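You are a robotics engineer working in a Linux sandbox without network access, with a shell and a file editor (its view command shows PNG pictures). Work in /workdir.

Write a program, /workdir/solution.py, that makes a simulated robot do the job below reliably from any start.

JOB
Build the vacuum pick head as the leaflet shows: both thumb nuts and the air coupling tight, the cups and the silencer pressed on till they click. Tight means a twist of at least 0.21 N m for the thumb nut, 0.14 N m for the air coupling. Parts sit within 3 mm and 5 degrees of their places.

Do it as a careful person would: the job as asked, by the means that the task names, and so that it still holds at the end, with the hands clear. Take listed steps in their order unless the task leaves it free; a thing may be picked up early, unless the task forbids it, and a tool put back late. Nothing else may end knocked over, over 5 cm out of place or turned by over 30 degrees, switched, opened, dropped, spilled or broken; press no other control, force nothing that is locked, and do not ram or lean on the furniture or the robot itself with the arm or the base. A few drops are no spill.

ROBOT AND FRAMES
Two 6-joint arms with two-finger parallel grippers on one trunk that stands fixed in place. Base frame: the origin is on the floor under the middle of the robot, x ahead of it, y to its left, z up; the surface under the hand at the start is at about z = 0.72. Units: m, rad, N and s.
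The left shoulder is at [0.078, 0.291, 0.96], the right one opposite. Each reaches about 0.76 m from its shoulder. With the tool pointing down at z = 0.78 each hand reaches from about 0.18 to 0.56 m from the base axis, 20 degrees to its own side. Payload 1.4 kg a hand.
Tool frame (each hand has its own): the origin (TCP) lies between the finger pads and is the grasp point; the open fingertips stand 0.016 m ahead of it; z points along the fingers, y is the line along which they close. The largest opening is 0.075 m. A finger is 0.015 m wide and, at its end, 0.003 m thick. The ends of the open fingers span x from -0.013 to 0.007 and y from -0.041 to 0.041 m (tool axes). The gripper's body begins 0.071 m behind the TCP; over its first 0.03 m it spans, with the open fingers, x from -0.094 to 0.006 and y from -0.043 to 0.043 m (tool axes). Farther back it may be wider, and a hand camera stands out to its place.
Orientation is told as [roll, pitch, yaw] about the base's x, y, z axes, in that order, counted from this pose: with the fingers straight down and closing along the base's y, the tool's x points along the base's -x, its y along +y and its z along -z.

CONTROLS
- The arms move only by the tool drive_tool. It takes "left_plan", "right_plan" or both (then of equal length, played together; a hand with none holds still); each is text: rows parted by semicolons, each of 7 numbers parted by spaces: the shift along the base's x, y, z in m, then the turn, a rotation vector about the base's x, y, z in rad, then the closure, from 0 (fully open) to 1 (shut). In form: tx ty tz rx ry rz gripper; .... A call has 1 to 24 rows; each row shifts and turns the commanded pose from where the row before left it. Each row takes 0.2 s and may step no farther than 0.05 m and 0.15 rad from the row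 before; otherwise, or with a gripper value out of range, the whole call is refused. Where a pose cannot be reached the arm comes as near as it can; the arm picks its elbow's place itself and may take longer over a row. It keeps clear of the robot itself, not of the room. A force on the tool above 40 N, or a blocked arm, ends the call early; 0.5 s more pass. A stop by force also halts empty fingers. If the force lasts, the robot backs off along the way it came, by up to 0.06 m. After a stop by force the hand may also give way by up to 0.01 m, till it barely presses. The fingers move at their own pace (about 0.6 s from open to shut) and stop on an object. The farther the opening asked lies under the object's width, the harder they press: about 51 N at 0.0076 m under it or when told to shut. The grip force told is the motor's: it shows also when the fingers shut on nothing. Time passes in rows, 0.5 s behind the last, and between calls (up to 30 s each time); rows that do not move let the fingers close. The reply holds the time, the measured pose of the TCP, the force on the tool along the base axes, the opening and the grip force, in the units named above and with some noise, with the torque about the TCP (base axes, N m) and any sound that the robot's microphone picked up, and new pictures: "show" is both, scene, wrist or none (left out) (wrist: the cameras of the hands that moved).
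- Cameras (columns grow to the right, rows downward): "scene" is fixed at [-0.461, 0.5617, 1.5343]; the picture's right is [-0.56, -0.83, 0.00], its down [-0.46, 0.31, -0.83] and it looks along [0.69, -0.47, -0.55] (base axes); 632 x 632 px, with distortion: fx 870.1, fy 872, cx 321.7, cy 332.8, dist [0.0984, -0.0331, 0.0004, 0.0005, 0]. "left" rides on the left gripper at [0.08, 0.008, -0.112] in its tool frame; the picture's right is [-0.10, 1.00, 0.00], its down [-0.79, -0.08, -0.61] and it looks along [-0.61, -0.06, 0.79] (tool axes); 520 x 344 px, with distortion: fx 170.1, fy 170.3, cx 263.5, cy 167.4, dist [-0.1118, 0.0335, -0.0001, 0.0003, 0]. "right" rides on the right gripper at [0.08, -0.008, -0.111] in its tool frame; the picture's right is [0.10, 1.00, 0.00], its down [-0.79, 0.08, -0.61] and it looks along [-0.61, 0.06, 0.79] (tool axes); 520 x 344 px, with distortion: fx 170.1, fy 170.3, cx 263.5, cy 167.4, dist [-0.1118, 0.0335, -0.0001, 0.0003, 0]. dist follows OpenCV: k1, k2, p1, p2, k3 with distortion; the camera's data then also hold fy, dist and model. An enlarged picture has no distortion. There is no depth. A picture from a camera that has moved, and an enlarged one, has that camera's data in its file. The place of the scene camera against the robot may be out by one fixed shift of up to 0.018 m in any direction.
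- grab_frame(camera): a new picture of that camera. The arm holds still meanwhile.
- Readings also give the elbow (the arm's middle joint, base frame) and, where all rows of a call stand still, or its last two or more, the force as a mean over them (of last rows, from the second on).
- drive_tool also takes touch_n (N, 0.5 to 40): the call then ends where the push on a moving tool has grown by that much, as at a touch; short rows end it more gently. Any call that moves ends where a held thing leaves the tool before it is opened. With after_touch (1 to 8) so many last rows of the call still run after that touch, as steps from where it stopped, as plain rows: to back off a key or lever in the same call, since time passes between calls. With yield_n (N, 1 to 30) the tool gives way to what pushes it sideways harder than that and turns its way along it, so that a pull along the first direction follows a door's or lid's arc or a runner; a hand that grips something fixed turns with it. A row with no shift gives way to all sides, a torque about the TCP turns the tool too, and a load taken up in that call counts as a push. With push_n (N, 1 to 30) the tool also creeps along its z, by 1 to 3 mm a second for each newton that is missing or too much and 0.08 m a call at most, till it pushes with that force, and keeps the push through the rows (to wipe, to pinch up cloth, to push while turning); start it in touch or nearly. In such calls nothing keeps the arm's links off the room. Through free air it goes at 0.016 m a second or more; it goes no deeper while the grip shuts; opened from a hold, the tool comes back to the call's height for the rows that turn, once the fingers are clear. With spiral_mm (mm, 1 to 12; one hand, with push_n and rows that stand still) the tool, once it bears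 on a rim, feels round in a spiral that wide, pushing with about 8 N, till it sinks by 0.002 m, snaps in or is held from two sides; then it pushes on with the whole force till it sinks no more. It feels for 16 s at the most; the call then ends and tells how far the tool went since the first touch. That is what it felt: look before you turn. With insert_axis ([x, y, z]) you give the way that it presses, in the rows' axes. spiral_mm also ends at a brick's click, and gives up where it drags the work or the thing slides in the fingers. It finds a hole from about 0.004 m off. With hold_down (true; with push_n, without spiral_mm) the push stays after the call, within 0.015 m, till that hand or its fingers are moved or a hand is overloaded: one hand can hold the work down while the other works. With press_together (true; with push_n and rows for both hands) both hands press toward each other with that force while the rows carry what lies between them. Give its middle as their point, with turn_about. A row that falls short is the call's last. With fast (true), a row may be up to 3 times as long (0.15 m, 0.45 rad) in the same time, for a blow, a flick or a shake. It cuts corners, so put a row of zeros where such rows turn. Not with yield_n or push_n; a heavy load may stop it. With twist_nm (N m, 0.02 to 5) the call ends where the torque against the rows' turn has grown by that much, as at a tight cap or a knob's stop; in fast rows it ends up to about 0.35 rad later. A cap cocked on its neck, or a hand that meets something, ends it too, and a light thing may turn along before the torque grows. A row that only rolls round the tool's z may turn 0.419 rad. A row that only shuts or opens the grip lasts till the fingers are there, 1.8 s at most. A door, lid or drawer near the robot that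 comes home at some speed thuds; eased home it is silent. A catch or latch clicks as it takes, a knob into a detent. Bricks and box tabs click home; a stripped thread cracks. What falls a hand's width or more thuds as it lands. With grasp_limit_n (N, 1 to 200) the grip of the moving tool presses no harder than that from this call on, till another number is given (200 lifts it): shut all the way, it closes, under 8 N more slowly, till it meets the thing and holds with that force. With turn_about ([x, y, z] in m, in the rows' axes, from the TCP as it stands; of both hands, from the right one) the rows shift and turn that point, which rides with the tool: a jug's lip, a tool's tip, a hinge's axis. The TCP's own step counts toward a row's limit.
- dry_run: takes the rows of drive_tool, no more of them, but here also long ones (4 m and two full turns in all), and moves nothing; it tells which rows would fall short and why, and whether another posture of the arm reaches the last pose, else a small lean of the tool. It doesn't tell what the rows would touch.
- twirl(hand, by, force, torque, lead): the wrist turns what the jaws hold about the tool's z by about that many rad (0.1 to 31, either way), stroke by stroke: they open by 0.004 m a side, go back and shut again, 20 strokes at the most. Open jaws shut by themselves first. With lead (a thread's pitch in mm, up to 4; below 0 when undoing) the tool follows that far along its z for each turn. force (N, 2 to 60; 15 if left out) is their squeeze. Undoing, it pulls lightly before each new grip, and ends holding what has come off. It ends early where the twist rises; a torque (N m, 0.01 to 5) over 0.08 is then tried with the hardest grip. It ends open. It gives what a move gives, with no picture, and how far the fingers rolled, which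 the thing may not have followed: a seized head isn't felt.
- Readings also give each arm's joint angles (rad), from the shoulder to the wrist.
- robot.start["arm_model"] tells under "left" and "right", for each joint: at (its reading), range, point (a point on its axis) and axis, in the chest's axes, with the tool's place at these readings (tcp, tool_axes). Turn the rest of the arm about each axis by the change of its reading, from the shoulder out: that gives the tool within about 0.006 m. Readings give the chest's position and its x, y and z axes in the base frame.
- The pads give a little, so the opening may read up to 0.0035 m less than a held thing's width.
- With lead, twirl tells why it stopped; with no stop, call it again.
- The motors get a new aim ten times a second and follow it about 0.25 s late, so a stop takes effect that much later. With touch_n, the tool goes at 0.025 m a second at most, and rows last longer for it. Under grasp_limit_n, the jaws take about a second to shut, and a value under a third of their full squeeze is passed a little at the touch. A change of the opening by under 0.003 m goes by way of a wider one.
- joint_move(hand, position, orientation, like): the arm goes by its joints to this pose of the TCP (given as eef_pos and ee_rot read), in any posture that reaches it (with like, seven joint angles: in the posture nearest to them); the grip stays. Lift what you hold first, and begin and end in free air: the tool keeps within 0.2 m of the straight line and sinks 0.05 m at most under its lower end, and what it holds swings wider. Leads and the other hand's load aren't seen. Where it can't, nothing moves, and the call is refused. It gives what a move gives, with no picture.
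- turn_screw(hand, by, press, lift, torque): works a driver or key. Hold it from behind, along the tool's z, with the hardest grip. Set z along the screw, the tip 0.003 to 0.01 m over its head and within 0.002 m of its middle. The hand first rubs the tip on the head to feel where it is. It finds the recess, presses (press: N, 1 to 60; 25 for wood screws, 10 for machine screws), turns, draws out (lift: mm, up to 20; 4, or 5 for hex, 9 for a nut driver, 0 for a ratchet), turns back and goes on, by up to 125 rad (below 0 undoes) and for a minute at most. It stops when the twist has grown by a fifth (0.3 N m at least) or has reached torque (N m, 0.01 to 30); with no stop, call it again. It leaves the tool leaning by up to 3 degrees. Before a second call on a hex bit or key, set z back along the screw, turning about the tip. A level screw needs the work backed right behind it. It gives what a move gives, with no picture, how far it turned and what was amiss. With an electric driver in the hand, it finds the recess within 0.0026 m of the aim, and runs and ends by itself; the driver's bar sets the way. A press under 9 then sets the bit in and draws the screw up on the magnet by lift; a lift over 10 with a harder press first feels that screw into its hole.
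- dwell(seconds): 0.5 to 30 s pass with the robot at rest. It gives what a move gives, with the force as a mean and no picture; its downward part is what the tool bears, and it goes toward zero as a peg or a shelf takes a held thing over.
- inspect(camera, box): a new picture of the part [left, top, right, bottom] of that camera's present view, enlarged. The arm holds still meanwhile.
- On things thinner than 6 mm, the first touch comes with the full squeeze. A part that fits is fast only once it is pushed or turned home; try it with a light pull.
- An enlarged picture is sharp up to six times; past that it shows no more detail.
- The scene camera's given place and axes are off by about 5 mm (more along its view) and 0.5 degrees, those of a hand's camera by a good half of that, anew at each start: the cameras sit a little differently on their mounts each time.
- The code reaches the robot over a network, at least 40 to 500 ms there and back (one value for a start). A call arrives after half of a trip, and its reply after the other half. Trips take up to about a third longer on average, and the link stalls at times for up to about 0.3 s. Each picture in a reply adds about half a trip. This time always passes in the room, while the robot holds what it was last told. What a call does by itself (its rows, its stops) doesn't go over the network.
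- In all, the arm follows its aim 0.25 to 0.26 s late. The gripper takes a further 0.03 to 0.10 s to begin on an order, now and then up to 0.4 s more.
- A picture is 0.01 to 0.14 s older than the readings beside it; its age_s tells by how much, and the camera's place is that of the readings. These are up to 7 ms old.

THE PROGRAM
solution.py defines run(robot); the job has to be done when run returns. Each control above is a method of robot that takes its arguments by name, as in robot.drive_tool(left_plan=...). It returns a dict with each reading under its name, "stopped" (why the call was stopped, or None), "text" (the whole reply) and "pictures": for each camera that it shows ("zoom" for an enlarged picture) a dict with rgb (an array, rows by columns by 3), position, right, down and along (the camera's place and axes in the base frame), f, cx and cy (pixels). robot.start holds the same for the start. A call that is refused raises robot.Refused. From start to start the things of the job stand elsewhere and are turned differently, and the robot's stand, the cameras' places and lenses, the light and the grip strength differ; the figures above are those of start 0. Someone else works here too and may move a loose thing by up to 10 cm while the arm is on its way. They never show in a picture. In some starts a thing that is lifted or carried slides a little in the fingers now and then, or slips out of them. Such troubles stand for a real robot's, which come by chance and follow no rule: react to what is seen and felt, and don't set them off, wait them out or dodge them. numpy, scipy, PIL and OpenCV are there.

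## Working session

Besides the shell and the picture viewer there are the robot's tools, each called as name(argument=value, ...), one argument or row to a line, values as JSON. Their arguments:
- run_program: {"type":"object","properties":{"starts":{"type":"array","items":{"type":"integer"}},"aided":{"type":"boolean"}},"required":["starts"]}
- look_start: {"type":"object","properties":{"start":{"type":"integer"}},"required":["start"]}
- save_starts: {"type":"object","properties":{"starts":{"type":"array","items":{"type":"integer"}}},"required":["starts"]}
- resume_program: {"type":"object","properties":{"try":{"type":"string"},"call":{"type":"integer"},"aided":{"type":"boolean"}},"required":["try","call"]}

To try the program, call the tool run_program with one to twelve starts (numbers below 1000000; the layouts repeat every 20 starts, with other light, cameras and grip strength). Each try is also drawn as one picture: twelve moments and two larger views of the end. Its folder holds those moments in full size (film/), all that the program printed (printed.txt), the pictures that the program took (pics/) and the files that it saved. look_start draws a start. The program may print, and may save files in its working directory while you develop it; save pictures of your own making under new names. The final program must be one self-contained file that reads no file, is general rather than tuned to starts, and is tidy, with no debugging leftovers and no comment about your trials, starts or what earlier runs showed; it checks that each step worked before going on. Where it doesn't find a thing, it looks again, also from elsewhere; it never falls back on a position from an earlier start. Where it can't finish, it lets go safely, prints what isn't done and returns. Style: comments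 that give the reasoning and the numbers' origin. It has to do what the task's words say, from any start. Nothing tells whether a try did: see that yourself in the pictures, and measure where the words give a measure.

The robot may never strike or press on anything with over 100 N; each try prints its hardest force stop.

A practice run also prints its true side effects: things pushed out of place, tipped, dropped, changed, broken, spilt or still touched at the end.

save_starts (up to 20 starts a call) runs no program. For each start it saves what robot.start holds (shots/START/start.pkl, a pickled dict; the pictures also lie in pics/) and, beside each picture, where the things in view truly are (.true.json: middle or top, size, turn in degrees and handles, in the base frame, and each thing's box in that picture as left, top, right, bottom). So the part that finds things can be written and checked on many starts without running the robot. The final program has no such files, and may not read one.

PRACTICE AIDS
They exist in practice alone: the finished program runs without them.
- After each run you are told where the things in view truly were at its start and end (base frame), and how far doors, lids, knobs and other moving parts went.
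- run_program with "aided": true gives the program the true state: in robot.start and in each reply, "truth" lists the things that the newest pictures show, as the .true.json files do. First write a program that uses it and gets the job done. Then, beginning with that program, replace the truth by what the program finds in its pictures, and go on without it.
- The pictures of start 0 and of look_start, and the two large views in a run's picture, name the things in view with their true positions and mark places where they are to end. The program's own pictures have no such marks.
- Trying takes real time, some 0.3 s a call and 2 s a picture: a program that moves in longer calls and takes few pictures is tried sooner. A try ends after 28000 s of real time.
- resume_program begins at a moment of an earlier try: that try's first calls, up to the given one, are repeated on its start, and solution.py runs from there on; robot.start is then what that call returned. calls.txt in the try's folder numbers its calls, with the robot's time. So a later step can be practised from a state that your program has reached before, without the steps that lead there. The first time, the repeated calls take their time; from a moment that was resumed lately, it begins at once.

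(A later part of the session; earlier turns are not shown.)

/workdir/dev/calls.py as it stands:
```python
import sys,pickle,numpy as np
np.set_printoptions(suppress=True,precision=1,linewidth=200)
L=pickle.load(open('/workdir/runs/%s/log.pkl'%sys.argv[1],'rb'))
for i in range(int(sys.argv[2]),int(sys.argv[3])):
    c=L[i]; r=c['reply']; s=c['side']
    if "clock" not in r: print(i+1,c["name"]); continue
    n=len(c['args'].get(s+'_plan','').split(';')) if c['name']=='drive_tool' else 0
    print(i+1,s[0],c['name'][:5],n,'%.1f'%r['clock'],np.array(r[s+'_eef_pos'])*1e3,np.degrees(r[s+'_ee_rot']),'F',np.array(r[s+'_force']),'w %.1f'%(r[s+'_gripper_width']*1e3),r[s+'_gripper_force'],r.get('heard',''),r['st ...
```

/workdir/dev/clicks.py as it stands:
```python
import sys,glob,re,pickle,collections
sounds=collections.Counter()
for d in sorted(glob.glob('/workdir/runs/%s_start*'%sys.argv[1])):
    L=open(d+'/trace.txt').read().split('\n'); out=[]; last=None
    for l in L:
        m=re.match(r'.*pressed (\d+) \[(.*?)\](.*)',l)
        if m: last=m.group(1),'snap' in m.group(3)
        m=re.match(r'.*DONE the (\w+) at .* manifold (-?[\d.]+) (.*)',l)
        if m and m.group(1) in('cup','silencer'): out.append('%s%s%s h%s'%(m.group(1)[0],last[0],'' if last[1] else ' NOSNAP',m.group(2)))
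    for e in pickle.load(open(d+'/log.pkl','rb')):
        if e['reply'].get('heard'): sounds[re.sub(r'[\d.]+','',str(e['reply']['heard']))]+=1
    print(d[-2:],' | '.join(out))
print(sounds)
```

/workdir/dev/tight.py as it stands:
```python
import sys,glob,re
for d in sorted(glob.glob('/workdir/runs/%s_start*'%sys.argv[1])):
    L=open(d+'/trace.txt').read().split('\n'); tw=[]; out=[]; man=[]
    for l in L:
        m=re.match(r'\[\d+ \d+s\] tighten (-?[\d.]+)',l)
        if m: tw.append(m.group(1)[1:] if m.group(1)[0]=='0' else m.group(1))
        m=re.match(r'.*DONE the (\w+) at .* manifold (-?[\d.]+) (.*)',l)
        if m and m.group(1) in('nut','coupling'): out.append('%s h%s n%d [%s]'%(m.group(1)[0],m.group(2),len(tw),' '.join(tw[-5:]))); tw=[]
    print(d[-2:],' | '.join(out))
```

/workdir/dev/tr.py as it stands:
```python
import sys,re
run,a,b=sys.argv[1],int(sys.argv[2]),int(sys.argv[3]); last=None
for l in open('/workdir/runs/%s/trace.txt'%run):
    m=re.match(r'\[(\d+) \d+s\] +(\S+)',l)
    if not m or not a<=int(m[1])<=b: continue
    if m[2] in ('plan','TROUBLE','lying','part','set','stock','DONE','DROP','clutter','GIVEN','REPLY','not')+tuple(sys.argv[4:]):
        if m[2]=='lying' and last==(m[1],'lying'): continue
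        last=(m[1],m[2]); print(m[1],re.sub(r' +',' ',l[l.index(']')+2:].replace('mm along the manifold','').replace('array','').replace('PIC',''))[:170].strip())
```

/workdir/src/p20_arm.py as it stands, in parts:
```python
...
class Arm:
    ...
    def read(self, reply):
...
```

```bash
cd /workdir && cat src/p55* src/p60* && cat dev/load.py && cat build.py && ls dev
```

```text
# ---------------------------------------------------------------- the job

EASY_REACH = 0.555  # m from an arm's axis, at which a place needs about 24 degrees of lean
# A lying part is taken with the tool leant toward its foot, as far as the table lets the camera down.
# Leant back by the rest of a right angle, the tool then holds it upright.
RAISING_LEANS = np.array([46, 40]) * DEG
ROLLS = np.array([0, -10, 10, -20, 20, -28, 28]) * DEG
SURVEY_SPOTS = {"left": [(0.48, 0.43), (0.58, 0.27), (0.37, 0.27), (0.37, 0)],
                "right": [(0.37, -0.27), (0.58, -0.27), (0.53, 0)]}
# A search begins from the sides of the first survey, where changes show best, and goes on from others.
SURVEY_SWINGS = (-40, 40), (-15, 60), (-60, 15)
SURVEY_BOX = [153, 10, 373, 156]  # the part of the view above the fingers


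class Job(Fitter):
    """Decides what is done next, and by which hand."""

    def __init__(self, robot):
        super().__init__(robot)
        self.steps = [[Place(STEM, x, 0, 0, -20) for x in HOLES],  # in the leaflet's order
                      [Place(KEEPER, 0, 0, 26, 4)],
                      [Place(NUT, x, 0, 24, 12) for x in STUDS],
                      [Place(CUP, x, 0, 34, 26) for x in HOLES],
                      [Place(COUPLING, *AIR_IN, 0, -8.8)],
                      [Place(SILENCER, *EXHAUST, 0, -12)]]
        self.places = sum(self.steps, [])
        self.origin = None  # where the manifold was found

    def seat(self, place):
        """A part as it would stand in the room at that place."""
        return Thing(place.shape, self.belief.manifold @ place.frame)

    # ---- finding out where everything is

    def prepare(self):
        for hand in self.hands:
            hand.park()
        self.belief.place_manifold(flat_pose(0.5, 0, 0, 0), 50, 10)  # the middle of what the hands reach
        for hand in self.hands:
            self.use(hand)
            hand.calibrate_eye()
            if hand is self.hands[0]:
                self.find_manifold()
            self.persist(self.calibrate_arm)
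        self.survey(SURVEY_SWINGS[0])
        self.origin = self.belief.manifold

    def find_manifold(self):
        """Searches 17 cm round the manifold's believed place, from several sides if need be."""
        believed = self.belief.manifold
        for swing, tilt in ((0, 25), (35, 30), (-35, 30), (0, 45)):
            if self.hand.face(believed[:3, 3], swing, tilt, 0.34):
                shot = self.manifold_shot(0.1)
                found = self.search_manifold(shot, 0.17, np.arange(-180, 180, 5), 2.5 * MM)
                self.belief.place_manifold(shot.camera @ found, 50, 10)
                if self.fit_manifold(self.manifold_shot(0.04), 0.03, least=0.75):
                    return
                self.belief.place_manifold(believed, 50, 10)
        raise Trouble("the manifold is not found")

    def calibrate_arm(self):
        """Looks at the manifold from postures like those of the work, which shows how the joints are off."""
        hand, seen = self.hand, 0
        for along, swing, tilt, distance in ((0, 0, 25, 0.3), (0.07, 0, 30, 0.25), (0.07, 50, 25, 0.23),
                                             (0, -45, 40, 0.23), (-0.05, 10, 50, 0.23)):
            manifold = self.belief.manifold
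            point = manifold[:3, 3] + manifold[:3, 0] * np.sign(manifold[1, 0]) * hand.sign * along
            if hand.face(point, swing, tilt, distance):
                span = 0.015 if seen else 0.05
                seen += self.fit_manifold(self.manifold_shot(span + 0.01), span, least=0.75)
        if seen < 3:
            raise Trouble(f"the {hand.side} hand does not see the manifold")

    def survey(self, swings):
        """Takes stock of the loose parts, seen at both of these swings."""
        shots = []
        for hand in sorted(self.hands, key=lambda hand: hand is not self.hand):
            self.use(hand)
            for spot in SURVEY_SPOTS[hand.side]:
                shots += [hand.picture(SURVEY_BOX) for swing in swings if hand.face(np.r_[spot, TRAY_TOP], swing, 30, 0.36)]
                swings = swings[::-1]
        KEEP_SURVEY(self, shots)  #DBG
        bench = self.bench
        bench.loose = []
        bench.take_stock(Survey(shots), self.lacking())
        for thing in [thing for thing in bench.loose if not bench.in_tray(thing) and thing.shape is not KEEPER]:
            bench.loose.remove(thing)
            self.examine(thing.middle, self.stray_shapes())
        for point in bench.clutter() if self.stray_shapes() else []:
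            self.examine(point, self.stray_shapes())
            if not self.stray_shapes():
                break
        STOCK(self); STATE(self, "survey")  #DBG

    def lacking(self):
        """How many parts of each shape are neither in their places nor known to lie about."""
        return Counter(place.shape for place in self.places if not place.thing) - Counter(thing.shape for thing in self.bench.loose)

    def stray_shapes(self):
        return [shape for shape in self.lacking() if shape is not KEEPER]

    # ---- planning

    def ways_to_take(self, place, margin, rolls):
        """Yields (cost, hand, part, grip, yaw) for the ways to take a part for this place.

        Best is a grip that also suits the place. Otherwise the part will be set down and taken anew,
        which costs 10 each time.
        """
        shape, seat = place.shape, self.seat(place)
        things = [thing for thing in self.bench.loose if thing.shape is shape]
        on_manifold = [thing for thing in things if self.bench.floor(thing.waist) > TABLE + 30 * MM]
        things = on_manifold or things  # those are in the way
        for hand, lean, end in itertools.product(self.hands, LEANS, seat.yaws() or [None]):
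            # The long plate is not swung round on its way.
            yaws = lambda thing: [thing.suited(end)] if shape is KEEPER else []
            putting = self.bench.gripping(hand, seat, Grip(lean, CLOSE_MARGIN), yaws(seat))[0]
            for thing in things:
                for waist, roll in itertools.product(shape.waists if thing.lies else [shape.waist], rolls if thing.lies else [0]):
                    grip = Grip(lean, margin, waist, roll)
                    cost, yaw = self.bench.gripping(hand, thing, grip, yaws(thing))
                    cost += 2 * (lean + abs(roll)) + 2 * hand.distance(thing.waist) + 0.5 * (waist != shape.waist)
                    yield cost + (min(putting, 10) if thing.stands else 20 if thing.lies else 30), hand, thing, grip, yaw
        for hand, lean, thing in itertools.product(self.hands, RAISING_LEANS, things):
            if not thing.stands:
                grip = Grip(lean, margin, shape.waist)
                cost, yaw = self.bench.gripping(hand, thing, grip, thing.yaws()[:1])
                yield cost - 2 * lean + (12 if thing.lies else 22), hand, thing, grip, yaw

    def take(self, place):
        """Picks up a part for this place; with less margin, or rolled aside, only if nothing else will do."""
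        for margin, rolls in ((LOOSE_MARGIN, [0]), (CLOSE_MARGIN, ROLLS)):
            ways = [way for way in self.ways_to_take(place, margin, rolls) if way[0] < math.inf]
            if ways:
                _, hand, thing, grip, yaw = min(ways, key=lambda way: way[0] + 10 * place.failures[way[1], way[3]])
                SAY("plan", str(place), hand.side, _, thing.waist, thing.frame[:3, 2], yaw / DEG, "lean", grip.lean / DEG, grip.margin * 1e3, grip.waist * 1e3, "roll", grip.roll / DEG)  #DBG
                place.tried = hand, grip
                self.use(hand)
                return self.pick(thing, grip, yaw)
        hemmed = [thing for thing in self.bench.loose if thing.shape is place.shape and thing.examined]
        if not hemmed:
            raise Missing(f"no {place.shape.name} is found within reach")
        self.rake(hemmed[0])

    def fetch(self, place):
        """Gets a part into a hand that can bring it to the place. Returns the tool's yaw for that."""
        for _ in range(8):
            if not self.hand.held:
                self.take(place)
            if self.hand.held:
                hand, seat = self.hand, self.seat(place)
                yaws = seat.yaws() and [seat.suited(heading(hand.load[:3, 0]))]
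                _, yaw = self.bench.stance(hand, lambda yaw: hand.holding(flat_pose(*seat.frame[:3, 3], yaw)),
                                           2 * place.shape.grip_radius + CLOSE_MARGIN, yaws=yaws, least=-0.02)
                if yaw is not None:
                    return yaw
                self.lay_aside(self.nearer_hand(seat.waist))
        raise Trouble(f"no grip suits {place}")

    def lay_aside(self, taker):
        """Sets the held part down for that hand to take, as nearly upright as the grip allows."""
        hand, shape = self.hand, self.hand.held.shape
        for frame in self.rests(taker):
            opening = 2 * shape.radius + LOOSE_MARGIN
            if self.bench.stance(hand, lambda _: hand.holding(frame), opening, yaws=[heading(frame[:3, 1]) - 90 * DEG])[0] < 3:
                return self.set_down(frame)
        raise Trouble(f"there is no place to set the {shape.name} down")

    def rests(self, taker):
        """Yields frames at which the held part could be let go, the best first."""
        hand, shape = self.hand, self.hand.held.shape
        if shape is KEEPER:
            home = self.bench.keeper_home
            yield flat_pose(*home.frame[:3, 3], home.suited(heading(hand.load[:3, 0])))
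            return
        spots = self.bench.free_spots(shape.radius + 20 * MM)
        spots = spots[np.minimum(hand.distance(spots), taker.distance(spots)) > 0.24]
        spots = spots[np.argsort(np.maximum(hand.distance(spots), taker.distance(spots)))][:60]
        held_at = tilt_of(DOWN @ hand.held.frame[:3, :3])  # its tilt under an upright tool
        for tilt in np.r_[np.unique([0, shape.sway / 2, shape.sway]), np.array([90, 100, 180]) * DEG] * np.sign(held_at):
            if abs(tilt - held_at) > 55 * DEG:
                continue  # leant that far, the hand is sure to meet the table
            lying = 60 * DEG < abs(tilt) < 120 * DEG
            for swing, spot in itertools.product(sorted(np.arange(-160, 181, 20) * DEG, key=abs), spots[::1 + lying]):
                yaw = hand.bearing(spot) + swing + math.pi * (lying and tilt < 0)  # a lying part's foot goes ahead
                thing = Thing(shape, resting(shape, spot, leaning(yaw, tilt)))
                raising = lambda: self.bench.gripping(hand, thing, Grip(RAISING_LEANS[0], waist=shape.waist), thing.yaws()[:1])[0]
                # Turned far it cannot be raised, but it is out of the hand and can be turned farther.
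                if abs(tilt) < 60 * DEG or abs(swing) > 90 * DEG or raising() < 1.5:
                    yield hand.clear_of_table(thing.frame)

    def stroke_for(self, place):
        """The hand, the grip and the two yaws of the longest stroke that turns a part at its place."""
        seat, blocks = self.seat(place), self.bench.blocks(place.thing)
        points = hand_points(2 * place.shape.grip_radius + SWING_MARGIN)
        strokes = []
        for hand in self.hands:
            swings = np.arange(100, -101, -10)
            yaws = hand.bearing(seat.waist) + swings * DEG
            for lean in LEANS:
                grip = Grip(lean, SWING_MARGIN)
                targets = [grip.pose(seat, yaw) for yaw in yaws]
                room = [self.bench.room(carry(target, points), blocks) if hand.slack_at(target) > 0.06 else 0
                        for target in targets]
                # The hand comes down in the middle of the stroke.
                entries = [hand.slack_at(shifted(target, 40 * MM * UP)) > 0 for target in targets]
                for first in range(len(yaws)):
                    for last in range(first + 3, min(first + 15, len(yaws))):
                        least = min(room[first:last + 1])
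                        if least > 0.5 * MM and entries[(first + last) // 2]:
                            # Long, centred on the arm's direction, upright, and 3 mm clear of all else.
                            worth = (swings[first] - swings[last] - 0.1 * abs(swings[first] + swings[last])
                                     - 2 * lean / DEG - 15 * max(0, 3 - least / MM))
                            strokes.append((worth, hand, grip, yaws[[first, last]]))
        if not strokes:
            raise Trouble(f"no hand can turn {place}")
        return max(strokes, key=lambda stroke: stroke[0])[1:]

    # ---- working

    def work(self):
        self.prepare()
        self.persist(self.draw_near)
        for step in self.steps:
            # The farthest place first: it needs the most lean, which the nearest part allows best.
            hand = min(self.hands, key=lambda hand: sum(
                hand.distance(thing.waist) for thing in self.bench.loose if thing.shape is step[0].shape))
            for place in sorted(step, key=lambda place: -hand.distance(self.seat(place).waist)):
                self.persist(lambda: self.fill(place), place)

    def persist(self, action, place=None):
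        """Tries an action up to six times, and takes stock anew between the tries."""
        for attempt in range(6):
            try:
                if attempt:
                    self.recover(place, keep_hold=attempt % 2, swings=SURVEY_SWINGS[(attempt - 1) % 3])
                return action()
            except Trouble as trouble:
                print(f"Not yet: {trouble}.")
                if place:
                    place.failures[place.tried] += 1
                SAY("TROUBLE", trouble); STATE(self, trouble)  #DBG
        raise Trouble("six tries in a row have failed")

    def draw_near(self):
        """Drags the manifold toward the arms if its places need much lean, by well under 5 cm and 30 degrees."""
        seats = np.array([place.frame[:3, 3] for place in self.places])
        blocks = self.bench.surroundings()

        def cost(shift, spin):
            frame = shifted(self.origin, (-shift, 0, 0)) @ flat_pose(0, 0, 0, spin)
            farthest = np.min([hand.distance(carry(frame, seats)) for hand in self.hands], axis=0).max()
            blocked = beside(carry(frame, MANIFOLD_EDGES[:, :3]), blocks)[0].min() < 12 * MM
            return max(farthest, EASY_REACH) + 0.25 * shift + 0.02 * abs(spin) + blocked * (shift > 0), frame

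        goal = min([cost(0, 0)] + [cost(shift * MM, spin * DEG) for shift in (24, 32, 40) for spin in range(-15, 16, 5)],
                   key=lambda choice: choice[0])[1]
        for _ in range(4):
            way_of = lambda stud: ((goal - self.belief.manifold) @ stud.frame)[:3, 3]
            stud = max(self.bench.fitted, key=lambda stud: norm(way_of(stud)))
            if norm(way_of(stud)) < 12 * MM:
                return
            stances = [(*self.bench.gripping(hand, self.bench.placed(stud), Grip(lean), without=stud), lean, hand)
                       for hand in self.hands for lean in LEANS]
            _, yaw, lean, hand = min(stances, key=lambda stance: stance[0] + 2 * stance[2])
            if yaw is None:
                return
            self.use(hand)
            self.pull(stud, Grip(lean), yaw, way_of(stud))

    def fill(self, place):
        if not place.thing:
            self.insert(place, self.fetch(place))
        if place.awaits_click:
            raise Trouble(f"{place} has not clicked")
        if place.shape in TIGHT:
            hand, grip, yaws = self.stroke_for(place)
            SAY("strokes", hand.side, grip.lean / DEG, (yaws - hand.bearing(self.seat(place).waist)) / DEG)  #DBG
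            self.use(hand)
            self.screw(place, grip, yaws)
        height = self.height_over_seat(place)
        if height > (1.5 if place.shape in TIGHT else 2.2) * MM:  # the measure scatters by 0.3 mm, and 0.5 on the cups
            raise Trouble(f"{place} stands {height / MM:.0f} mm too high")
        place.done = True
        DONE(self, place, height)  #DBG

    def back_off(self):
        """Takes the hand straight up out of whatever it was doing."""
        hand = self.hand
        with suppress(Trouble):  # the robot may tell of a slip only at the next move
            hand.relax()
        if not hand.held:
            hand.grip(min(FULL_OPENING, hand.opening + CLOSE_MARGIN))
        if hand.pose[2, 3] < TRAVEL_HEIGHT - 0.03:
            hand.move(hand.eased(shifted(hand.pose, UP * 45 * MM)), stride=12 * MM)

    def recover(self, place, keep_hold, swings):
        """Finds out afresh how things stand. A part that is still held may be put down, as its grip may be to blame."""
        self.back_off()
        self.find_manifold()
        if self.hand.held:
            if not keep_hold:
                self.lay_aside(self.hand)
        elif place and not self.review(place):
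            self.survey(swings)

    def review(self, place):
        """Whether a part is seen at this place. One that is not fast there counts as loose again."""
        seat = self.seat(place)
        self.use(self.nearer_hand(seat.waist))
        self.hand.face(seat.waist, 0, 45, 0.2)
        if place.thing:
            self.bench.fitted.remove(place.thing)
            place.thing = None
        try:
            height = self.height_over_seat(place)
        except Missing:
            return False
        if height < (place.depth - 2 * MM if place.shape in TIGHT else 2 * MM) and not place.awaits_click:
            self.occupy(place, height)
        else:
            self.bench.loose.append(Thing(place.shape, shifted(self.seat(place).frame, UP * height)))
        return True

    def leave(self):
        """Puts down what is still held, and takes the hands clear."""
        self.back_off()
        if self.hand.held:
            self.lay_aside(self.hand)
        self.hand.park()
def run(robot):
    job = Job(robot)
    START(job, robot)  #DBG
    for stage in (job.work, job.leave):
        try:
            stage()
        except Exception as trouble:  # whatever has gone wrong, the hands must still let go and get clear
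            print(f"Stopped: {trouble}.")
            import traceback; print(traceback.format_exc()[-1500:])  #DBG
    left = [str(place) for place in job.places if not place.done]
    print("Not done: " + "; ".join(left) + "." if left else "The pick head is built.")
    SAVE()  #DBG
import glob,pickle
for _f in sorted(glob.glob('/workdir/src/p*.py')):
    exec(compile(open(_f).read(),_f,'exec'))
    if 'p10' in _f: exec(open('/workdir/dev/dbg.py').read())
_G['echo']=1
def kshot(k):
    rgb=k['rgb'] if k['rgb'].ndim==3 else cv2.imdecode(k['rgb'],1)
    s=Shot(dict(rgb=rgb,f=k['f'],cx=k['c'][0],cy=k['c'][1]),k['tint'],k.get('camera'))
    if 'mask' in k: s.mask=k['mask'].copy() if k['mask'].shape==rgb.shape[:2] else cv2.imdecode(k['mask'],0)
    return s
class FakeRobot:
    def __init__(s,i): s.start=pickle.load(open(f'/workdir/shots/{i if i<40 else i%20}/start.pkl','rb'))
"""build.py [extra files] : development build; build.py final : the tidy file"""
import sys,glob,re,base64,zlib
final=sys.argv[1:]==['final']
parts=[open(f).read().strip('\n') for f in sorted(glob.glob('/workdir/src/p*.py'))]
parts=[p for p in parts if p]
if not final: parts[1:1]=[open('/workdir/dev/dbg.py').read()];parts+=[open(f).read() if f.endswith('.py') else '_BLOB=%r'%base64.b64encode(zlib.compress(open(f,'rb').read())) for f in sys.argv[1:]]
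s='\n\n\n'.join(parts)+'\n'
if final: s=''.join(l for l in s.splitlines(True) if '#DBG' not in l)
open('/workdir/solution.py','w').write(s);compile(s,'solution.py','exec');print(len(s.splitlines()),'lines')
a1.py
a3.py
a4.py
a5.py
a6.py
a7.py
a8.py
a9.py
b1.py
b10.py
b11.py
b2.py
b3.py
b4.py
b5.py
b6.py
b7.py
b8.py
b9.py
base.py
c1.py
calls.py
clicks.py
common.py
data.py
dbg.py
e1.py
e10.py
e11.py
e12.py
e13.py
e14.py
e15.py
e16.py
e17.py
e18.py
e19.py
e2.py
e20.py
e21.py
e22.py
e23.py
e24.py
e25.py
e26.py
e27.py
e3.py
e4.py
e5.py
e6.py
e7.py
e8.py
e9.py
ed.py
far.py
far2.py
fit0.py
jsteps.py
lay.py
load.py
mk_resume.py
n1.py
n10.py
n11.py
n12.py
n13.py
n14.py
n15.py
n16.py
n17.py
n18.py
n19.py
n2.py
n20.py
n21.py
n22.py
n23.py
n24.py
n25.py
n26.py
n27.py
n28.py
n29.py
n3.py
n30.py
n31.py
n32.py
n33.py
n34.py
n35.py
n36.py
n37.py
n38.py
n39.py
n4.py
n40.py
n41.py
n42.py
n43.py
n44.py
n45.py
n5.py
n6.py
n7.py
n8.py
n9.py
planall.py
plot.py
prof.py
resume.blob
src_v0
src_v34
src_v36
src_v37
src_v38
src_v38b
src_v39
src_v40
src_v41
steps.py
sv.py
svt.py
t1.py
t2.py
t3.py
t4.py
t5.py
t6.py
t7.py
t8.py
tau.py
tight.py
tr.py
truth.py
unused.py
vis0.py
vis1.py
```

```bash
cd /workdir && cat dev/dbg.py; python3 dev/tr.py 046_start84 270 330 | cut -c1-220
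```

```text
import pickle as _pk, os as _os, time as _time
np.set_printoptions(suppress=True, precision=2, linewidth=200)
U6 = np.r_[[1e3] * 3, [1 / DEG] * 3]
_LOG = []; _SHOTS = []; _TRUTH = [None]; _CLOCK = [0.]; _TRACE = []; VERBOSE = [0]; _G = {}; _T0 = _time.process_time()
def _fmt(x): return '%.2f' % x if isinstance(x, (float, np.floating)) else np.array2string(x, precision=3 if np.abs(x).max() < .9 else 1) if isinstance(x, np.ndarray) else str(x)
def SAY(*a):
    _TRACE.append('[%d %.0fs] ' % (len(_LOG), _CLOCK[0]) + ' '.join(_fmt(x) for x in a))
    if _G.get('echo'): print(_TRACE[-1])
def LOG(arm, name, arguments, reply):
    r = {k: v for k, v in reply.items() if k not in ('pictures', 'text', 'truth')}
    if reply.get('truth'): _TRUTH[0] = reply['truth']
    _CLOCK[0] = reply.get('clock', _CLOCK[0])
    _LOG.append(dict(side=arm.side, name=name, args=arguments, reply=r, q=arm.joints.copy(), cmd=arm.command.copy(), mean=arm.belief.mean.copy()))
    t = [l for l in reply['text'].split('\n') if not l.startswith(('clock', 'left_', 'right_', 'chest', 'truth', 'left joints', 'right joints', 'stops so far'))]
    if name not in ('inspect', 'grab_frame') and (reply['stopped'] or t): SAY('REPLY', arm.side, reply['stopped'], ' | '.join(t)[:300])
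def SHOW(tag, shot, fits=(), *a, bad=False):
    SAY(tag, ' '.join('%d/%.2f' % (f.hits, f.share) for f in fits), *a, 'PIC' if bad else '')
    if tag in ('load', 'part', 'seat', 'man', 'lying') and _G.get('keep', 1):
        KEEP(tag, what=a[0], rgb=cv2.imencode('.jpg', shot.rgb, [cv2.IMWRITE_JPEG_QUALITY, 95])[1], f=shot.focal, c=shot.centre, mask=cv2.imencode('.png', shot.mask)[1], tint=shot.tint, camera=shot.camera,
             frame=fits[0].frame, guess=fits[0].guess, prior=fits[0].prior, share=fits[0].share, fitted=[(t.shape.name, t.frame) for t in _G['job'].bench.fitted])
    if not (bad or VERBOSE[0]): return
    im = cv2.resize(shot.rgb, None, fx=2, fy=2, interpolation=cv2.INTER_CUBIC)
    c = cv2.findContours(shot.mask, cv2.RETR_LIST, cv2.CHAIN_APPROX_NONE)[0]
    cv2.drawContours(im, [x * 2 for x in c], -1, (255, 255, 0), 1)
    for f in fits:
        if hasattr(f, 'pixels'):
            for q, g in zip(f.pixels, f.good): cv2.circle(im, tuple(int(round(x)) for x in (q + .5) * 2 - .5), 1, (0, 255, 0) if g else (255, 0, 255), -1)
    name = 'v%04d_%s' % (len(_LOG), tag); cv2.putText(im, name, (5, 22), 0, .8, (255, 255, 255), 2)
    cv2.imwrite(name + '.jpg', im[..., ::-1], [cv2.IMWRITE_JPEG_QUALITY, 80])
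def KEEP(tag, **k): _SHOTS.append(dict(tag=tag, n=len(_LOG), **k))
def KEEP_SURVEY(job, shots):
    _G['surveys'] = _G.get('surveys', 0) + 1
    for s in shots: KEEP('survey%d' % _G['surveys'], rgb=cv2.imencode('.jpg', s.rgb, [cv2.IMWRITE_JPEG_QUALITY, 95])[1], f=s.focal, c=s.centre, mask=cv2.imencode('.png', s.mask)[1], tint=s.tint, camera=s.camera, mean=job.belief.mean.copy(), fitted=[(t.shape.name, t.frame) for t in job.bench.fitted])
def STOCK(job):
    L = job.bench.loose
    SAY('stock', ' '.join('%s:%d' % (n, sum(t.shape.name == n for t in L)) for n in ('stem', 'keeper', 'nut', 'cup', 'coupling', 'silencer')), 'least %.2f' % min([getattr(t, 'score', 1) for t in L] + [1]), 'lying', [(t.shape.name, t.waist.round(3), t.frame[:3, 2].round(2)) for t in L if not t.stands])
def TRUE(shape, frame, r=.03):
    return [t['centre'] + [t['yaw'], t['tilt']] for t in _TRUTH[0] or [] if (shape.name if shape else 'nut') in t['name'] and norm(np.array(t['centre'][:2]) - frame[:2, 3]) < r][:2]
def DONE(job, place, height):
    m = [t['centre'][:2] + [t['yaw']] for t in _TRUTH[0] or [] if 'manifold' in t['name']]
    SAY('DONE', str(place), height * 1e3, m)
def START(job, robot): _G['job'] = job
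def SAVE():
    SAY('cpu', _time.process_time() - _T0)
    open('trace.txt', 'w').write('\n'.join(_TRACE) + '\n')
    _pk.dump(_LOG, open('log.pkl', 'wb'))
    if _SHOTS: _pk.dump(_SHOTS, open('kept.pkl', 'wb'))
def STATE(job, why):
    th = lambda t: t and (t.shape.name, t.frame, t.doubt)
    b = job.bench
    KEEP('state', why=str(why), mean=job.belief.mean.copy(), cov=job.belief.cov.copy(), loose=[th(t) for t in b.loose], fitted=[th(t) for t in b.fitted], trays=b.trays, rest=b.keeper_rest,
         walls=b.walls.astype('f4'), inland=b.inland.astype('f4'), hand=job.hands.index(job.hand), hands=[(h.eye, h.joints, th(h.held)) for h in job.hands], places=[p.thing and b.fitted.index(p.thing) for p in job.places])
270 DONE the stem at -80 0.31 []
270 plan the keeper at +0 right 1.40 [ 0.328 -0.058 0.74 ] [0. 0. 1.] 88.00 lean 0.00 14.00 4.00 roll 0.00
275 part 282/0.94 keeper [-0.4 2.6 1.9 0.2 -0. -0.4]
301 DONE the keeper at +0 -2.70 []
301 plan the nut at -126 right 1.53 [ 0.462 -0.356 0.741] [0. 0. 1.] -8.02 lean 16.00 14.00 9.50 roll 0.00
304 part 94/0.90 nut [-3.4 1.6 1.9 -0.3 0. -0. ]
```

View /workdir/runs/046_start84/v0559_man.jpg

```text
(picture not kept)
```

```bash
cd /workdir && cat > dev/n46.py <<'E'
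import glob,re,numpy as np
rows=[]
for d in sorted(glob.glob('runs/04[0-9]_*')+glob.glob('runs/03[6-9]_*')):
    try: L=open(d+'/trace.txt').read().split('\n')
    except: continue
    for l in L:
        m=re.match(r'\[(\d+) \d+s\] man (\d+)/([\d.]+) ([\d.]+) \[(.*?)\]',l)
        if m: rows.append((d[5:],int(m[1]),int(m[2]),float(m[3]),float(m[4]),np.array(m[5].split(),float)))
print(len(rows))
s=np.array([r[3] for r in rows])
print(np.histogram(s,np.arange(0,1.06,.05))[0])
for i,r in enumerate(rows):
    if r[3]<.72 and 'start84' not in r[0]:
        n=rows[i+1]
        print(r[:5],r[5].round(1),'->',(n[2:5],n[5].round(1)) if n[:2]==r[:2] else '')
E
python3 dev/n46.py; ls runs | cut -c1-3 | uniq -c | tail -15; du -sh runs; df -h . | tail -1
```

```text
3628
[  0   0   2   3   3   4   0   1   3   0   1   6  11  57  30  62 267 398
 956 828 996]
('038_start21', 1701, 301, 0.59, 0.0) [-0.8 -0.6 -0.5 -0.1 -0.1  0.1] -> ((291, 0.59, 0.01), array([-0.8, -0.6, -0.5, -0.1, -0.1,  0.1]))
('038_start21', 1701, 291, 0.59, 0.01) [-0.8 -0.6 -0.5 -0.1 -0.1  0.1] -> 
('038_start21', 1839, 690, 0.69, 0.03) [-1.3  2.6  0.4  0.  -0.1  0.1] -> 
('038_start21', 1843, 692, 0.7, 0.03) [ 0.4  0.4  0.2  0.1 -0.1  0.1] -> 
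('038_start21', 1847, 658, 0.69, 0.03) [-1.2  3.   0.1 -0.2  0.1  0.1] -> 
('038_start21', 1851, 689, 0.66, 0.03) [ 0.9 -0.   0.7  0.1 -0.1 -0.1] -> 
('038_start21', 1857, 690, 0.69, 0.03) [ 0.1  2.2 -0.1 -0.1 -0.   0.2] -> 
('038_start21', 1861, 692, 0.7, 0.03) [ 0.1  2.5  0.   0.1 -0.   0.2] -> 
('038_start21', 1865, 663, 0.69, 0.03) [-1.5  3.2 -0.1 -0.2  0.1  0.2] -> 
('038_start21', 1869, 688, 0.66, 0.03) [ 0.8  0.1  0.7  0.1 -0.1 -0.1] -> 
('038_start21', 1887, 273, 0.43, 0.0) [-0.4 -0.5 -0.2 -0.3 -0.1  0.1] -> ((271, 0.44, 0.01), array([-0.4, -0.5, -0.2, -0.2, -0.1,  0.1]))
('038_start21', 1887, 271, 0.44, 0.01) [-0.4 -0.5 -0.2 -0.2 -0.1  0.1] -> 
('038_start21', 1893, 689, 0.69, 0.03) [-1.3  0.3  0.3 -0.  -0.1  0.1] -> 
('038_start21', 1897, 692, 0.7, 0.03) [ 0.4  2.6 -0.1  0.1 -0.   0.2] -> 
('038_start21', 1901, 669, 0.69, 0.03) [ 0.9  0.7  0.2 -0.2  0.2  0.2] -> 
('038_start21', 1905, 686, 0.66, 0.03) [ 0.5  0.1  0.8  0.1 -0.1 -0.1] -> 
('038_start21', 1910, 688, 0.69, 0.03) [ 0.2  2.1 -0.1 -0.1 -0.   0.2] -> 
('038_start21', 1914, 691, 0.7, 0.03) [ 0.4  2.6  0.3  0.1 -0.1  0.2] -> 
('038_start21', 1918, 665, 0.69, 0.03) [-1.4  3.  -0.1 -0.2  0.   0.2] -> 
('038_start21', 1922, 688, 0.66, 0.03) [ 0.9 -0.1  0.9  0.1 -0.1 -0.1] -> 
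('038_start21', 1927, 692, 0.69, 0.03) [ 0.7  2.2  0.  -0.1 -0.1  0.1] -> 
('038_start21', 1931, 692, 0.7, 0.03) [ 0.   2.6  0.1  0.1 -0.   0.2] -> 
('038_start21', 1935, 674, 0.7, 0.03) [-1.   0.7  0.1 -0.2  0.1  0.1] -> 
('038_start21', 1939, 682, 0.65, 0.03) [ 0.8 -0.3  1.   0.1 -0.1 -0.1] -> 
('038_start21', 1970, 694, 0.7, 0.03) [ 1.   2.3  0.  -0.1 -0.1  0.1] -> 
('038_start21', 1974, 689, 0.7, 0.03) [ 0.2  2.8 -0.2  0.1 -0.1  0.2] -> 
('038_start21', 1978, 676, 0.71, 0.03) [-1.5  0.7 -0.2 -0.3  0.1  0.1] -> 
('038_start21', 1982, 682, 0.65, 0.03) [ 0.7 -0.2  0.6  0.1 -0.1 -0.1] -> 
('038_start21', 1988, 686, 0.69, 0.03) [ 0.5  1.9 -0.  -0.1 -0.   0.1] -> 
('038_start21', 1992, 687, 0.69, 0.03) [ 0.4  2.7  0.1  0.1 -0.1  0.1] -> 
('038_start21', 1996, 665, 0.7, 0.03) [ 0.6  0.5 -0.2 -0.2  0.   0.2] -> 
('038_start21', 2000, 683, 0.65, 0.03) [ 0.   0.   1.   0.1 -0.1 -0. ] -> 
('038_start21', 2006, 690, 0.69, 0.03) [-1.3  2.3 -0.2 -0.1 -0.2 -0. ] -> 
('038_start21', 2010, 685, 0.69, 0.03) [ 0.3  2.3 -0.   0.1 -0.1  0.1] -> 
('038_start21', 2014, 663, 0.69, 0.03) [-1.4  0.8  0.  -0.2  0.1  0.2] -> 
('038_start21', 2018, 684, 0.66, 0.03) [ 0.8 -0.1  0.8  0.1 -0.1 -0.1] -> 
('038_start21', 2067, 746, 0.71, 0.03) [ 0.2  1.2  1.1  0.2 -0.  -0.1] -> 
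('038_start21', 2075, 724, 0.71, 0.03) [ 0.2  2.1  0.4 -0.1  0.3  0.1] -> 
('038_start21', 2079, 771, 0.68, 0.03) [-0.7 -1.6  2.9  0.4  0.  -0.3] -> 
('038_start21', 2085, 749, 0.71, 0.03) [-0.7  1.2  1.2  0.2  0.  -0. ] -> 
('038_start21', 2089, 754, 0.71, 0.03) [-1.1  2.1  1.4  0.5 -0.2 -0.2] -> 
('038_start21', 2093, 708, 0.7, 0.03) [ 0.1  2.2  0.1 -0.   0.3  0.1] -> 
('038_start21', 2097, 759, 0.67, 0.03) [-0.3 -1.4  2.7  0.4 -0.  -0.3] -> 
('038_start21', 2103, 747, 0.7, 0.03) [-0.8  1.   1.1  0.2  0.   0. ] -> 
('038_start21', 2107, 751, 0.71, 0.03) [-1.6  1.7  1.1  0.5 -0.2 -0.1] -> 
('038_start21', 2111, 728, 0.71, 0.03) [ 0.1  2.4  0.3 -0.   0.4  0.1] -> 
('038_start21', 2115, 761, 0.67, 0.03) [-0.1 -1.7  2.8  0.3 -0.1 -0.3] -> 
('038_start21', 2138, 700, 0.69, 0.03) [-1.9  1.6  1.3  0.3 -0.2  0.3] -> 
('038_start21', 2142, 766, 0.68, 0.03) [-1.1  0.8  2.2  0.3 -0.3  0.1] -> 
('038_start21', 2150, 463, 0.58, 0.0) [-0.5  2.4  1.2  0.5  0.1 -0.5] -> ((467, 0.61, 0.01), array([-0.5,  2.4,  1.2,  0.5,  0.1, -0.6]))
('038_start21', 2150, 467, 0.61, 0.01) [-0.5  2.4  1.2  0.5  0.1 -0.6] -> 
('038_start21', 2300, 745, 0.7, 0.03) [ 1.   1.2  1.8  0.4  0.1 -0.4] -> 
('038_start21', 2304, 749, 0.71, 0.03) [ 0.6  1.2  1.2  0.5 -0.2 -0.5] -> 
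('038_start21', 2308, 716, 0.7, 0.03) [-0.9  2.1  0.5 -0.   0.4 -0.2] -> 
('038_start21', 2312, 781, 0.69, 0.03) [ 1.1 -2.1  2.8  0.4  0.  -0.6] -> 
('038_start21', 2318, 749, 0.7, 0.03) [ 0.9  0.6  1.2  0.2  0.1 -0.3] -> 
('038_start21', 2322, 753, 0.71, 0.03) [ 0.4  1.3  0.8  0.5 -0.2 -0.4] -> 
('038_start21', 2326, 725, 0.71, 0.03) [-0.5  2.   0.3 -0.1  0.4 -0.2] -> 
('038_start21', 2330, 781, 0.69, 0.03) [ 1.5 -2.   2.9  0.4 -0.  -0.6] -> 
('038_start21', 2353, 710, 0.7, 0.03) [-0.4  2.7  1.   0.2 -0.2  0.2] -> 
('038_start21', 2357, 760, 0.67, 0.03) [ 0.1 -0.2  1.3  0.1 -0.3 -0.1] -> 
('038_start26', 645, 85, 0.29, 0.0) [-2.9  3.3  0.5  0.3  0.3 -0.2] -> ((241, 0.87, 0.01), array([-3.6,  3.7, -0.9,  0.3,  0.3, -0.4]))
('042_start42', 245, 244, 0.71, 0.0) [-2.3  0.4 -0.3 -0.2  0.   0.1] -> 
('042_start42', 276, 227, 0.7, 0.0) [ 0.8 -1.3  0.2 -0.3 -0.2 -0.3] -> 
('042_start46', 380, 88, 0.29, 0.0) [ 1.1 -0.8  0.1  0.1 -0.   0.1] -> ((278, 0.86, 0.01), array([ 2.7, -1.4, -1.2, -0. , -0.3,  0.2]))
('042_start46', 867, 66, 0.11, 0.0) [-0.2 -0.7 -0.5  0.   0.   0.1] -> ((296, 0.51, 0.01), array([  7.4, -13. ,   3.3,  -0.1,  -0.2,   0. ]))
('042_start46', 867, 296, 0.51, 0.01) [  7.4 -13.    3.3  -0.1  -0.2   0. ] -> 
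('042_start49', 795, 89, 0.16, 0.0) [-0.5 -0.7  0.5  0.   0.1 -0.3] -> ((515, 0.9, 0.01), array([-4. , -0.1, -0. , -0.1,  0.2, -0.2]))
('043_start65', 575, 297, 0.68, 0.0) [-0.2 -0.6 -0.1  0.1 -0.1  0. ] -> 
('044_start74', 319, 108, 0.71, 0.0) [ 0.5  1.1 -0.9  0.  -0.2 -0.2] -> 
('044_start74', 406, 216, 0.7, 0.0) [ 0.5  0.5 -1.5 -0.1 -0.2 -1.2] -> 
('044_start75', 737, 267, 0.68, 0.0) [-0.3 -0.5  0.  -0.2  0.   0.2] -> 
('044_start75', 945, 383, 0.71, 0.0) [ 1.9 -1.1  0.9 -0.1 -0.1 -0. ] -> 
('044_start88', 574, 125, 0.69, 0.0) [-0.3 -0.4  0.6  0.2  0.2 -0.1] -> 
('044_start89', 333, 82, 0.26, 0.0) [-0.6  1.1  0.6  0.2  0.1 -0.1] -> ((274, 0.84, 0.01), array([-2.5,  0.6,  1.4,  0.1,  0.1, -0. ]))
('044_start89', 797, 106, 0.19, 0.0) [-0.  -1.2  0.2  0.1  0.3 -0.8] -> ((542, 0.91, 0.01), array([-6.4, -1.4,  0.5, -0. ,  0.2, -0.9]))
('045_start81', 1308, 213, 0.41, 0.0) [-2.1  2.6 -0.8  0.3  1.1  0.2] -> ((487, 0.91, 0.01), array([-1.7,  2.6,  1.2,  0.3,  0.2,  0.3]))
('045_start82', 1103, 137, 0.22, 0.0) [ 0.6  1.9 -1.2  0.2 -0.2 -0.3] -> ((599, 0.94, 0.01), array([ 3.6,  1.4,  0.1,  0. ,  0.2, -0.3]))
('046_start85', 827, 51, 0.12, 0.0) [-1.  -0.1 -0.9 -0.   0.1 -0.2] -> ((395, 0.93, 0.01), array([-1.8,  2.6,  1.6, -0. ,  0. , -0. ]))
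('046_start94', 632, 347, 0.71, 0.0) [-2.6 -0.7 -0.1  0.   0.2 -0.2] -> 
('046_start94', 734, 273, 0.38, 0.0) [ 0.8 -2.5  1.1  0.1 -0.3 -1.1] -> ((660, 0.92, 0.01), array([ 1.2, -3.8,  0.2,  0.2, -0.3, -0.1]))
('046_start95', 745, 95, 0.2, 0.0) [-1.3 -0.7  1.2  0.1  0.1  0.3] -> ((469, 0.96, 0.01), array([-0.7,  3.3,  0.9, -0.1, -0.2, -0.2]))
('046_start98', 841, 365, 0.69, 0.0) [ 0.9 -0.3  1.3  0.  -0.3 -0.1] -> 
     12 031
      2 033
     10 034
      4 035
      6 036
     10 037
      4 038
      1 039
      2 040
      2 041
     12 042
     12 043
     12 044
      4 045
     12 046
1.8G	runs
/dev/vda        252G  4.4G   77G   6% /
```

```bash
cd /workdir && python3 dev/tight.py 046 | tail -40; python3 dev/clicks.py 046 | tail -20
```

```text
83 n h0.57 n15 [.33 .38 .42 .40 .48] | n h0.21 n34 [.30 .36 .33 .40 .44] | c h0.23 n130 [.21 .25 .25 .37 .42]
84 n h1.09 n20 [.48 .46 .32 .38 .46]
85 n h0.82 n93 [.42 .35 .36 .30 .50] | n h0.62 n26 [.31 .31 .31 .37 .47] | c h-0.46 n20 [.20 .33 .26 .27 .42]
87 n h0.19 n21 [.30 .29 .34 .37 .44] | n h0.00 n27 [.38 .45 .33 .38 .43] | c h-0.51 n38 [.28 .28 .27 .30 .34]
90 n h0.41 n17 [.42 .46 .37 .39 .48] | n h0.49 n38 [.35 .42 .33 .42 .42] | c h0.10 n16 [.25 .28 .39 .31 .61]
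93 n h-0.42 n16 [.40 .35 .36 .39 .51] | n h0.52 n34 [.28 .26 .39 .33 .43] | c h-0.58 n91 [.24 .24 .27 .33 .36]
94 n h0.24 n17 [.42 .45 .31 .44 .44] | n h0.86 n33 [.38 .41 .28 .38 .47] | c h-1.08 n20 [.23 .32 .35 .40 .60]
95 n h0.43 n14 [.40 .29 .40 .41 .45] | n h0.74 n32 [.34 .41 .31 .43 .42] | c h-0.22 n13 [.27 .37 .25 .30 .37]
96 n h0.93 n22 [.44 .32 .38 .40 .40] | n h0.34 n32 [.40 .41 .31 .43 .48] | c h0.00 n16 [.28 .22 .49 .39 .46]
97 n h0.69 n17 [.38 .43 .37 .42 .61] | n h0.62 n27 [.32 .31 .38 .40 .47] | c h-0.81 n19 [.23 .27 .29 .42 .50]
98 n h-0.41 n13 [.41 .45 .39 .35 .46] | n h0.21 n33 [.25 .20 .22 .31 .46] | c h-0.09 n14 [.32 .26 .33 .34 .44]
99 n h0.71 n16 [.25 .30 .35 .40 .43] | n h0.21 n33 [.41 .32 .30 .41 .44] | c h-0.00 n24 [.24 .27 .32 .31 .44]
83 c4 h0.02 | c4 h0.28 | c4 h0.08 | c4 h0.56 | c4 h0.57 | c4 h-0.54 | s4 h0.61
84 
85 c4 h-0.05 | c4 h-0.61 | c4 h-0.59 | c4 h0.01 | c4 h0.13 | c4 h-0.08 | s4 h0.30
87 c4 h0.21 | c4 h-0.15 | c4 h-0.16 | c4 h-0.05 | c4 h-0.06 | c4 h-0.03 | s4 h-0.23
90 c4 h0.09 | c4 h0.00 | c4 h0.05 | c4 h0.02 | c4 h-0.01 | c4 h0.06 | s4 h0.27
93 c4 h0.27 | c4 h0.12 | c4 h-0.06 | c4 h0.16 | c4 h-0.06 | c4 h0.89 | s8 h-0.38
94 c4 h0.03 | c4 h-0.82 | c4 h-0.43 | c4 h-1.12 | c4 h0.13 | c4 h-0.26 | s4 h-0.27
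95 c4 h-0.42 | c4 h0.00 | c4 h0.20 | c4 h0.20 | c4 h0.16 | c4 h0.19 | s4 h0.46
96 c4 h0.21 | c4 h0.60 | c4 h0.09 | c4 h-0.16 | c4 h-0.13 | c4 h0.39 | s4 h-0.09
97 c4 h0.02 | c4 h0.81 | c4 h0.35 | c4 h0.27 | c4 h-0.11 | c4 h0.28 | s4 h-0.16
98 c4 h-0.12 | c4 h-0.19 | c4 h0.10 | c4 h0.35 | c4 h-0.07 | c4 h0.12 | s4 h-1.15
99 c4 h0.27 | c4 h0.05 | c4 h-0.13 | c4 h0.23 | c4 h0.03 | c4 h0.32 | s4 h-13.70
Counter({'snap': 77})
```

```bash
cd /workdir && python3 dev/calls.py 046_start84 410 440 | cut -c1-230; grep -n "silencer" runs/046_start99/trace.txt | cut -c1-200; tail -12 runs/046_start99/trace.txt | cut -c1-200; ls runs/046_start99
```

```text
411 l drive 2 690.0 [447.9  43.1 790.7] [-2.2  0.9 38.1] F [-0.6  0.2  0.1] w 26.6 53.9  
412 l drive 2 691.1 [448.1  43.7 790.1] [-2.1  0.9 37. ] F [-11.8   5.9  -0.1] w 26.6 53.9  
413 l drive 1 691.9 [448.3  42.3 790.4] [-2.4  0.7 37.1] F [ 6.4 -3.   0.6] w 26.6 53.9  
414 l drive 2 693.1 [448.2  43.1 790.3] [-2.3  0.8 37. ] F [0.8 0.  1. ] w 37.7 0.0  
415 l drive 2 694.2 [446.1  43.  809.2] [-1.6  1.  37.3] F [-1.   0.3 -1.2] w 37.7 0.1  
416 l dwell 0 695.3 [446.3  42.8 809. ] [-1.7  1.  37.3] F [ 0.1  0.1 -1.6] w 37.7 0.1  
417 inspect
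418 l drive 1 696.6 [446.2  42.4 808. ] [-1.7  1.  37.6] F [0.1 0.2 0.5] w 37.7 0.1  
419 l drive 2 697.9 [446.4  42.7 808.1] [-1.7  1.  37.6] F [-0.1  0.5 -0.7] w 45.9 0.1  
420 l drive 4 699.4 [444.7  43.1 848.3] [-1.2  1.2 37.5] F [-8.2  5.1 -2.8] w 45.9 0.0  
421 l drive 14 702.9 [433.2 -30.3 957.9] [ -2.2 -19.8 -38.8] F [10.8 -8.3  4.6] w 75.0 0.1  
422 l dwell 0 704.1 [433.1 -30.2 956.7] [ -2.3 -19.6 -38.8] F [ 2.4 -2.7  0.2] w 75.0 0.1  
423 inspect
424 inspect
425 l drive 9 708.5 [431.4  45.2 866.7] [ -2.7 -32.5 -31.6] F [-1.2  1.2  1.3] w 75.0 0.0  
426 l dwell 0 709.6 [431.1  45.4 866.6] [ -2.7 -32.5 -31.6] F [ 0.  -0.2  0.5] w 75.0 0.1  
427 inspect
428 l drive 15 715.8 [447.7  41.  815.7] [ -1.8  -2.5 -31.7] F [ 6.5 -4.4  1.8] w 37.8 0.0  
429 l dwell 0 716.9 [447.   41.2 814.9] [ -1.8  -2.3 -31.7] F [-0.1 -0.7  0.6] w 37.8 0.1  
430 inspect
431 l drive 2 718.6 [448.   43.6 803.3] [ -1.8  -2.  -32. ] F [ 7.7 -5.4 -0.7] w 37.8 0.0  
432 l drive 1 719.4 [448.3  43.8 792.8] [ -1.8  -1.9 -32. ] F [ 8.8 -5.5 -1.5] w 37.8 0.0  
433 l drive 2 720.4 [448.3  43.8 787.3] [ -1.8  -1.9 -32. ] F [0.2 0.4 1. ] w 37.8 0.1  
434 l drive 11 723.5 [446.   49.4 778.2] [  -0.2   -1.9 -101.2] F [-5.8  5.2  0.1] w 38.3 2.5  
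435 l drive 21 724.7 [446.1  48.3 781.7] [  0.2  -2.  -96.4] F [-3.5  2.7  1.1] w 37.7 0.1  stopped in row 3 (left hand): the held thing left the tool; the commanded pose is now the measured one
436 l drive 1 725.5 [445.9  48.5 781.8] [  0.1  -2.  -96.3] F [0.3 0.1 0.3] w 37.7 0.3  
437 l drive 2 726.8 [445.9  48.6 781.8] [  0.1  -2.  -96.3] F [-0.5  1.1  0. ] w 45.8 0.0  
438 l drive 4 728.3 [445.1  50.6 821.8] [ -0.2  -1.8 -96.2] F [ 3.9 -3.1 -2.2] w 45.8 0.0  
439 l drive 12 731.4 [433.4 -29.  956. ] [ -2.  -19.6 -39. ] F [-8.8  6.4 -4.8] w 74.8 0.0  
440 l dwell 0 732.5 [433.  -29.9 956.3] [ -2.  -19.6 -39.1] F [-0.9  1.5 -0.7] w 74.8 0.0  
18:[113 184s] lying 134/0.84 silencer 0.59 [0.646 0.269 0.728] [ 1.  -0.2 -0.2] ['silencer'] PIC
19:[113 184s] lying 125/0.85 silencer 0.59 [0.646 0.269 0.728] [ 1.  -0.2 -0.2] ['silencer'] PIC
20:[113 184s] stock stem:6 keeper:1 nut:2 cup:6 coupling:1 silencer:1 least 0.60 lying [('stem', array([0.45, 0.15, 0.73]), array([-0.9 ,  0.41, -0.14])), ('silencer', array([0.65, 0.27, 0.73]), array
414:[917 1596s] plan the silencer at +32 mm along the manifold left 23.30 [0.646 0.269 0.728] [ 1.  -0.2 -0.2] 350.99 lean 32.00 14.00 36.00 roll 0.00
415:[920 1601s] part 107/0.82 silencer [-1.7 -1.1 -0.9  0.   0.2  0.2] PIC
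417:[928 1609s] load 49/1.00 silencer [-0.068 -0.061 -0.215 -0.267 -0.348 -0.   ] 
418:[931 1618s] load 48/1.00 silencer [ 0.01  -0.113 -0.133 -0.112 -0.194 -0.   ] 
420:[938 1625s] plan the silencer at +32 mm along the manifold left 11.81 [0.421 0.383 0.728] [ 0.1 -1.   0. ] 95.63 lean 46.00 14.00 36.00 roll 0.00
421:[942 1636s] part 106/0.78 silencer [ 0.8 -0.4 -3.2 -4.  -0.4 -0.4] PIC
424:[950 1643s] load 47/0.81 silencer [  9.3   4.6   7.8   6.3 -10.8  -5.1] 
425:[954 1653s] load 24/0.42 silencer [-0.   0.4 -0.1  0.1  1.1  0. ] PIC
426:[954 1653s] TROUBLE the silencer is not seen properly in the left hand
428:[963 1669s] load 45/0.80 silencer [-5.7 -3.6  2.6 -4.4  9.9  4.3] 
430:[968 1672s] load 42/0.76 silencer [-0.5 -0.4 -0.1 -1.   0.6  0. ] 
436:[981 1684s] seat 74/0.80 silencer [ -0.3  -0.  -13.7   0.5  -1.5  -0. ] 
437:[981 1684s] DONE the silencer at +32 mm along the manifold -13.70 []
[960 1661s] man 1086/0.96 0.03 [-0.271  0.345  0.433  0.148 -0.121 -0.071] 
[963 1669s] load 45/0.80 silencer [-5.7 -3.6  2.6 -4.4  9.9  4.3] 
[964 1669s] man 499/0.87 0.00 [ 1.5 -0.2  0.2 -0.3 -0.1  0.1] 
[968 1672s] load 42/0.76 silencer [-0.5 -0.4 -0.1 -1.   0.6  0. ] 
[969 1672s] man 530/0.89 0.00 [-0.003  0.211  0.881  0.031 -0.144  0.008] 
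[974 1678s] REPLY left None heard: snap
[974 1678s] in 0 (0.0 0.0 0.0|0.0) (0.2 -0.2 5.5|-0.1) (0.4 -0.1 -1.3|-0.1) (-0.4 -0.0 -4.7|0.0)
[976 1680s] pressed 4 [ 0.5  0.   5.7  0.3 -0.5  0.4] snap
[981 1684s] man 536/0.90 0.00 [-1.   0.  -0.  -0.1 -0.   0.2] 
[981 1684s] seat 74/0.80 silencer [ -0.3  -0.  -13.7   0.5  -1.5  -0. ] 
[981 1684s] DONE the silencer at +32 mm along the manifold -13.70 []
[985 1693s] cpu 120.52
calls.txt
film.png
kept.pkl
log.pkl
printed.txt
solution.py
trace.txt
v0106_lying.jpg
v0113_lying.jpg
v0124_load.jpg
v0252_part.jpg
v0820_load.jpg
v0920_part.jpg
v0942_part.jpg
v0954_load.jpg
```

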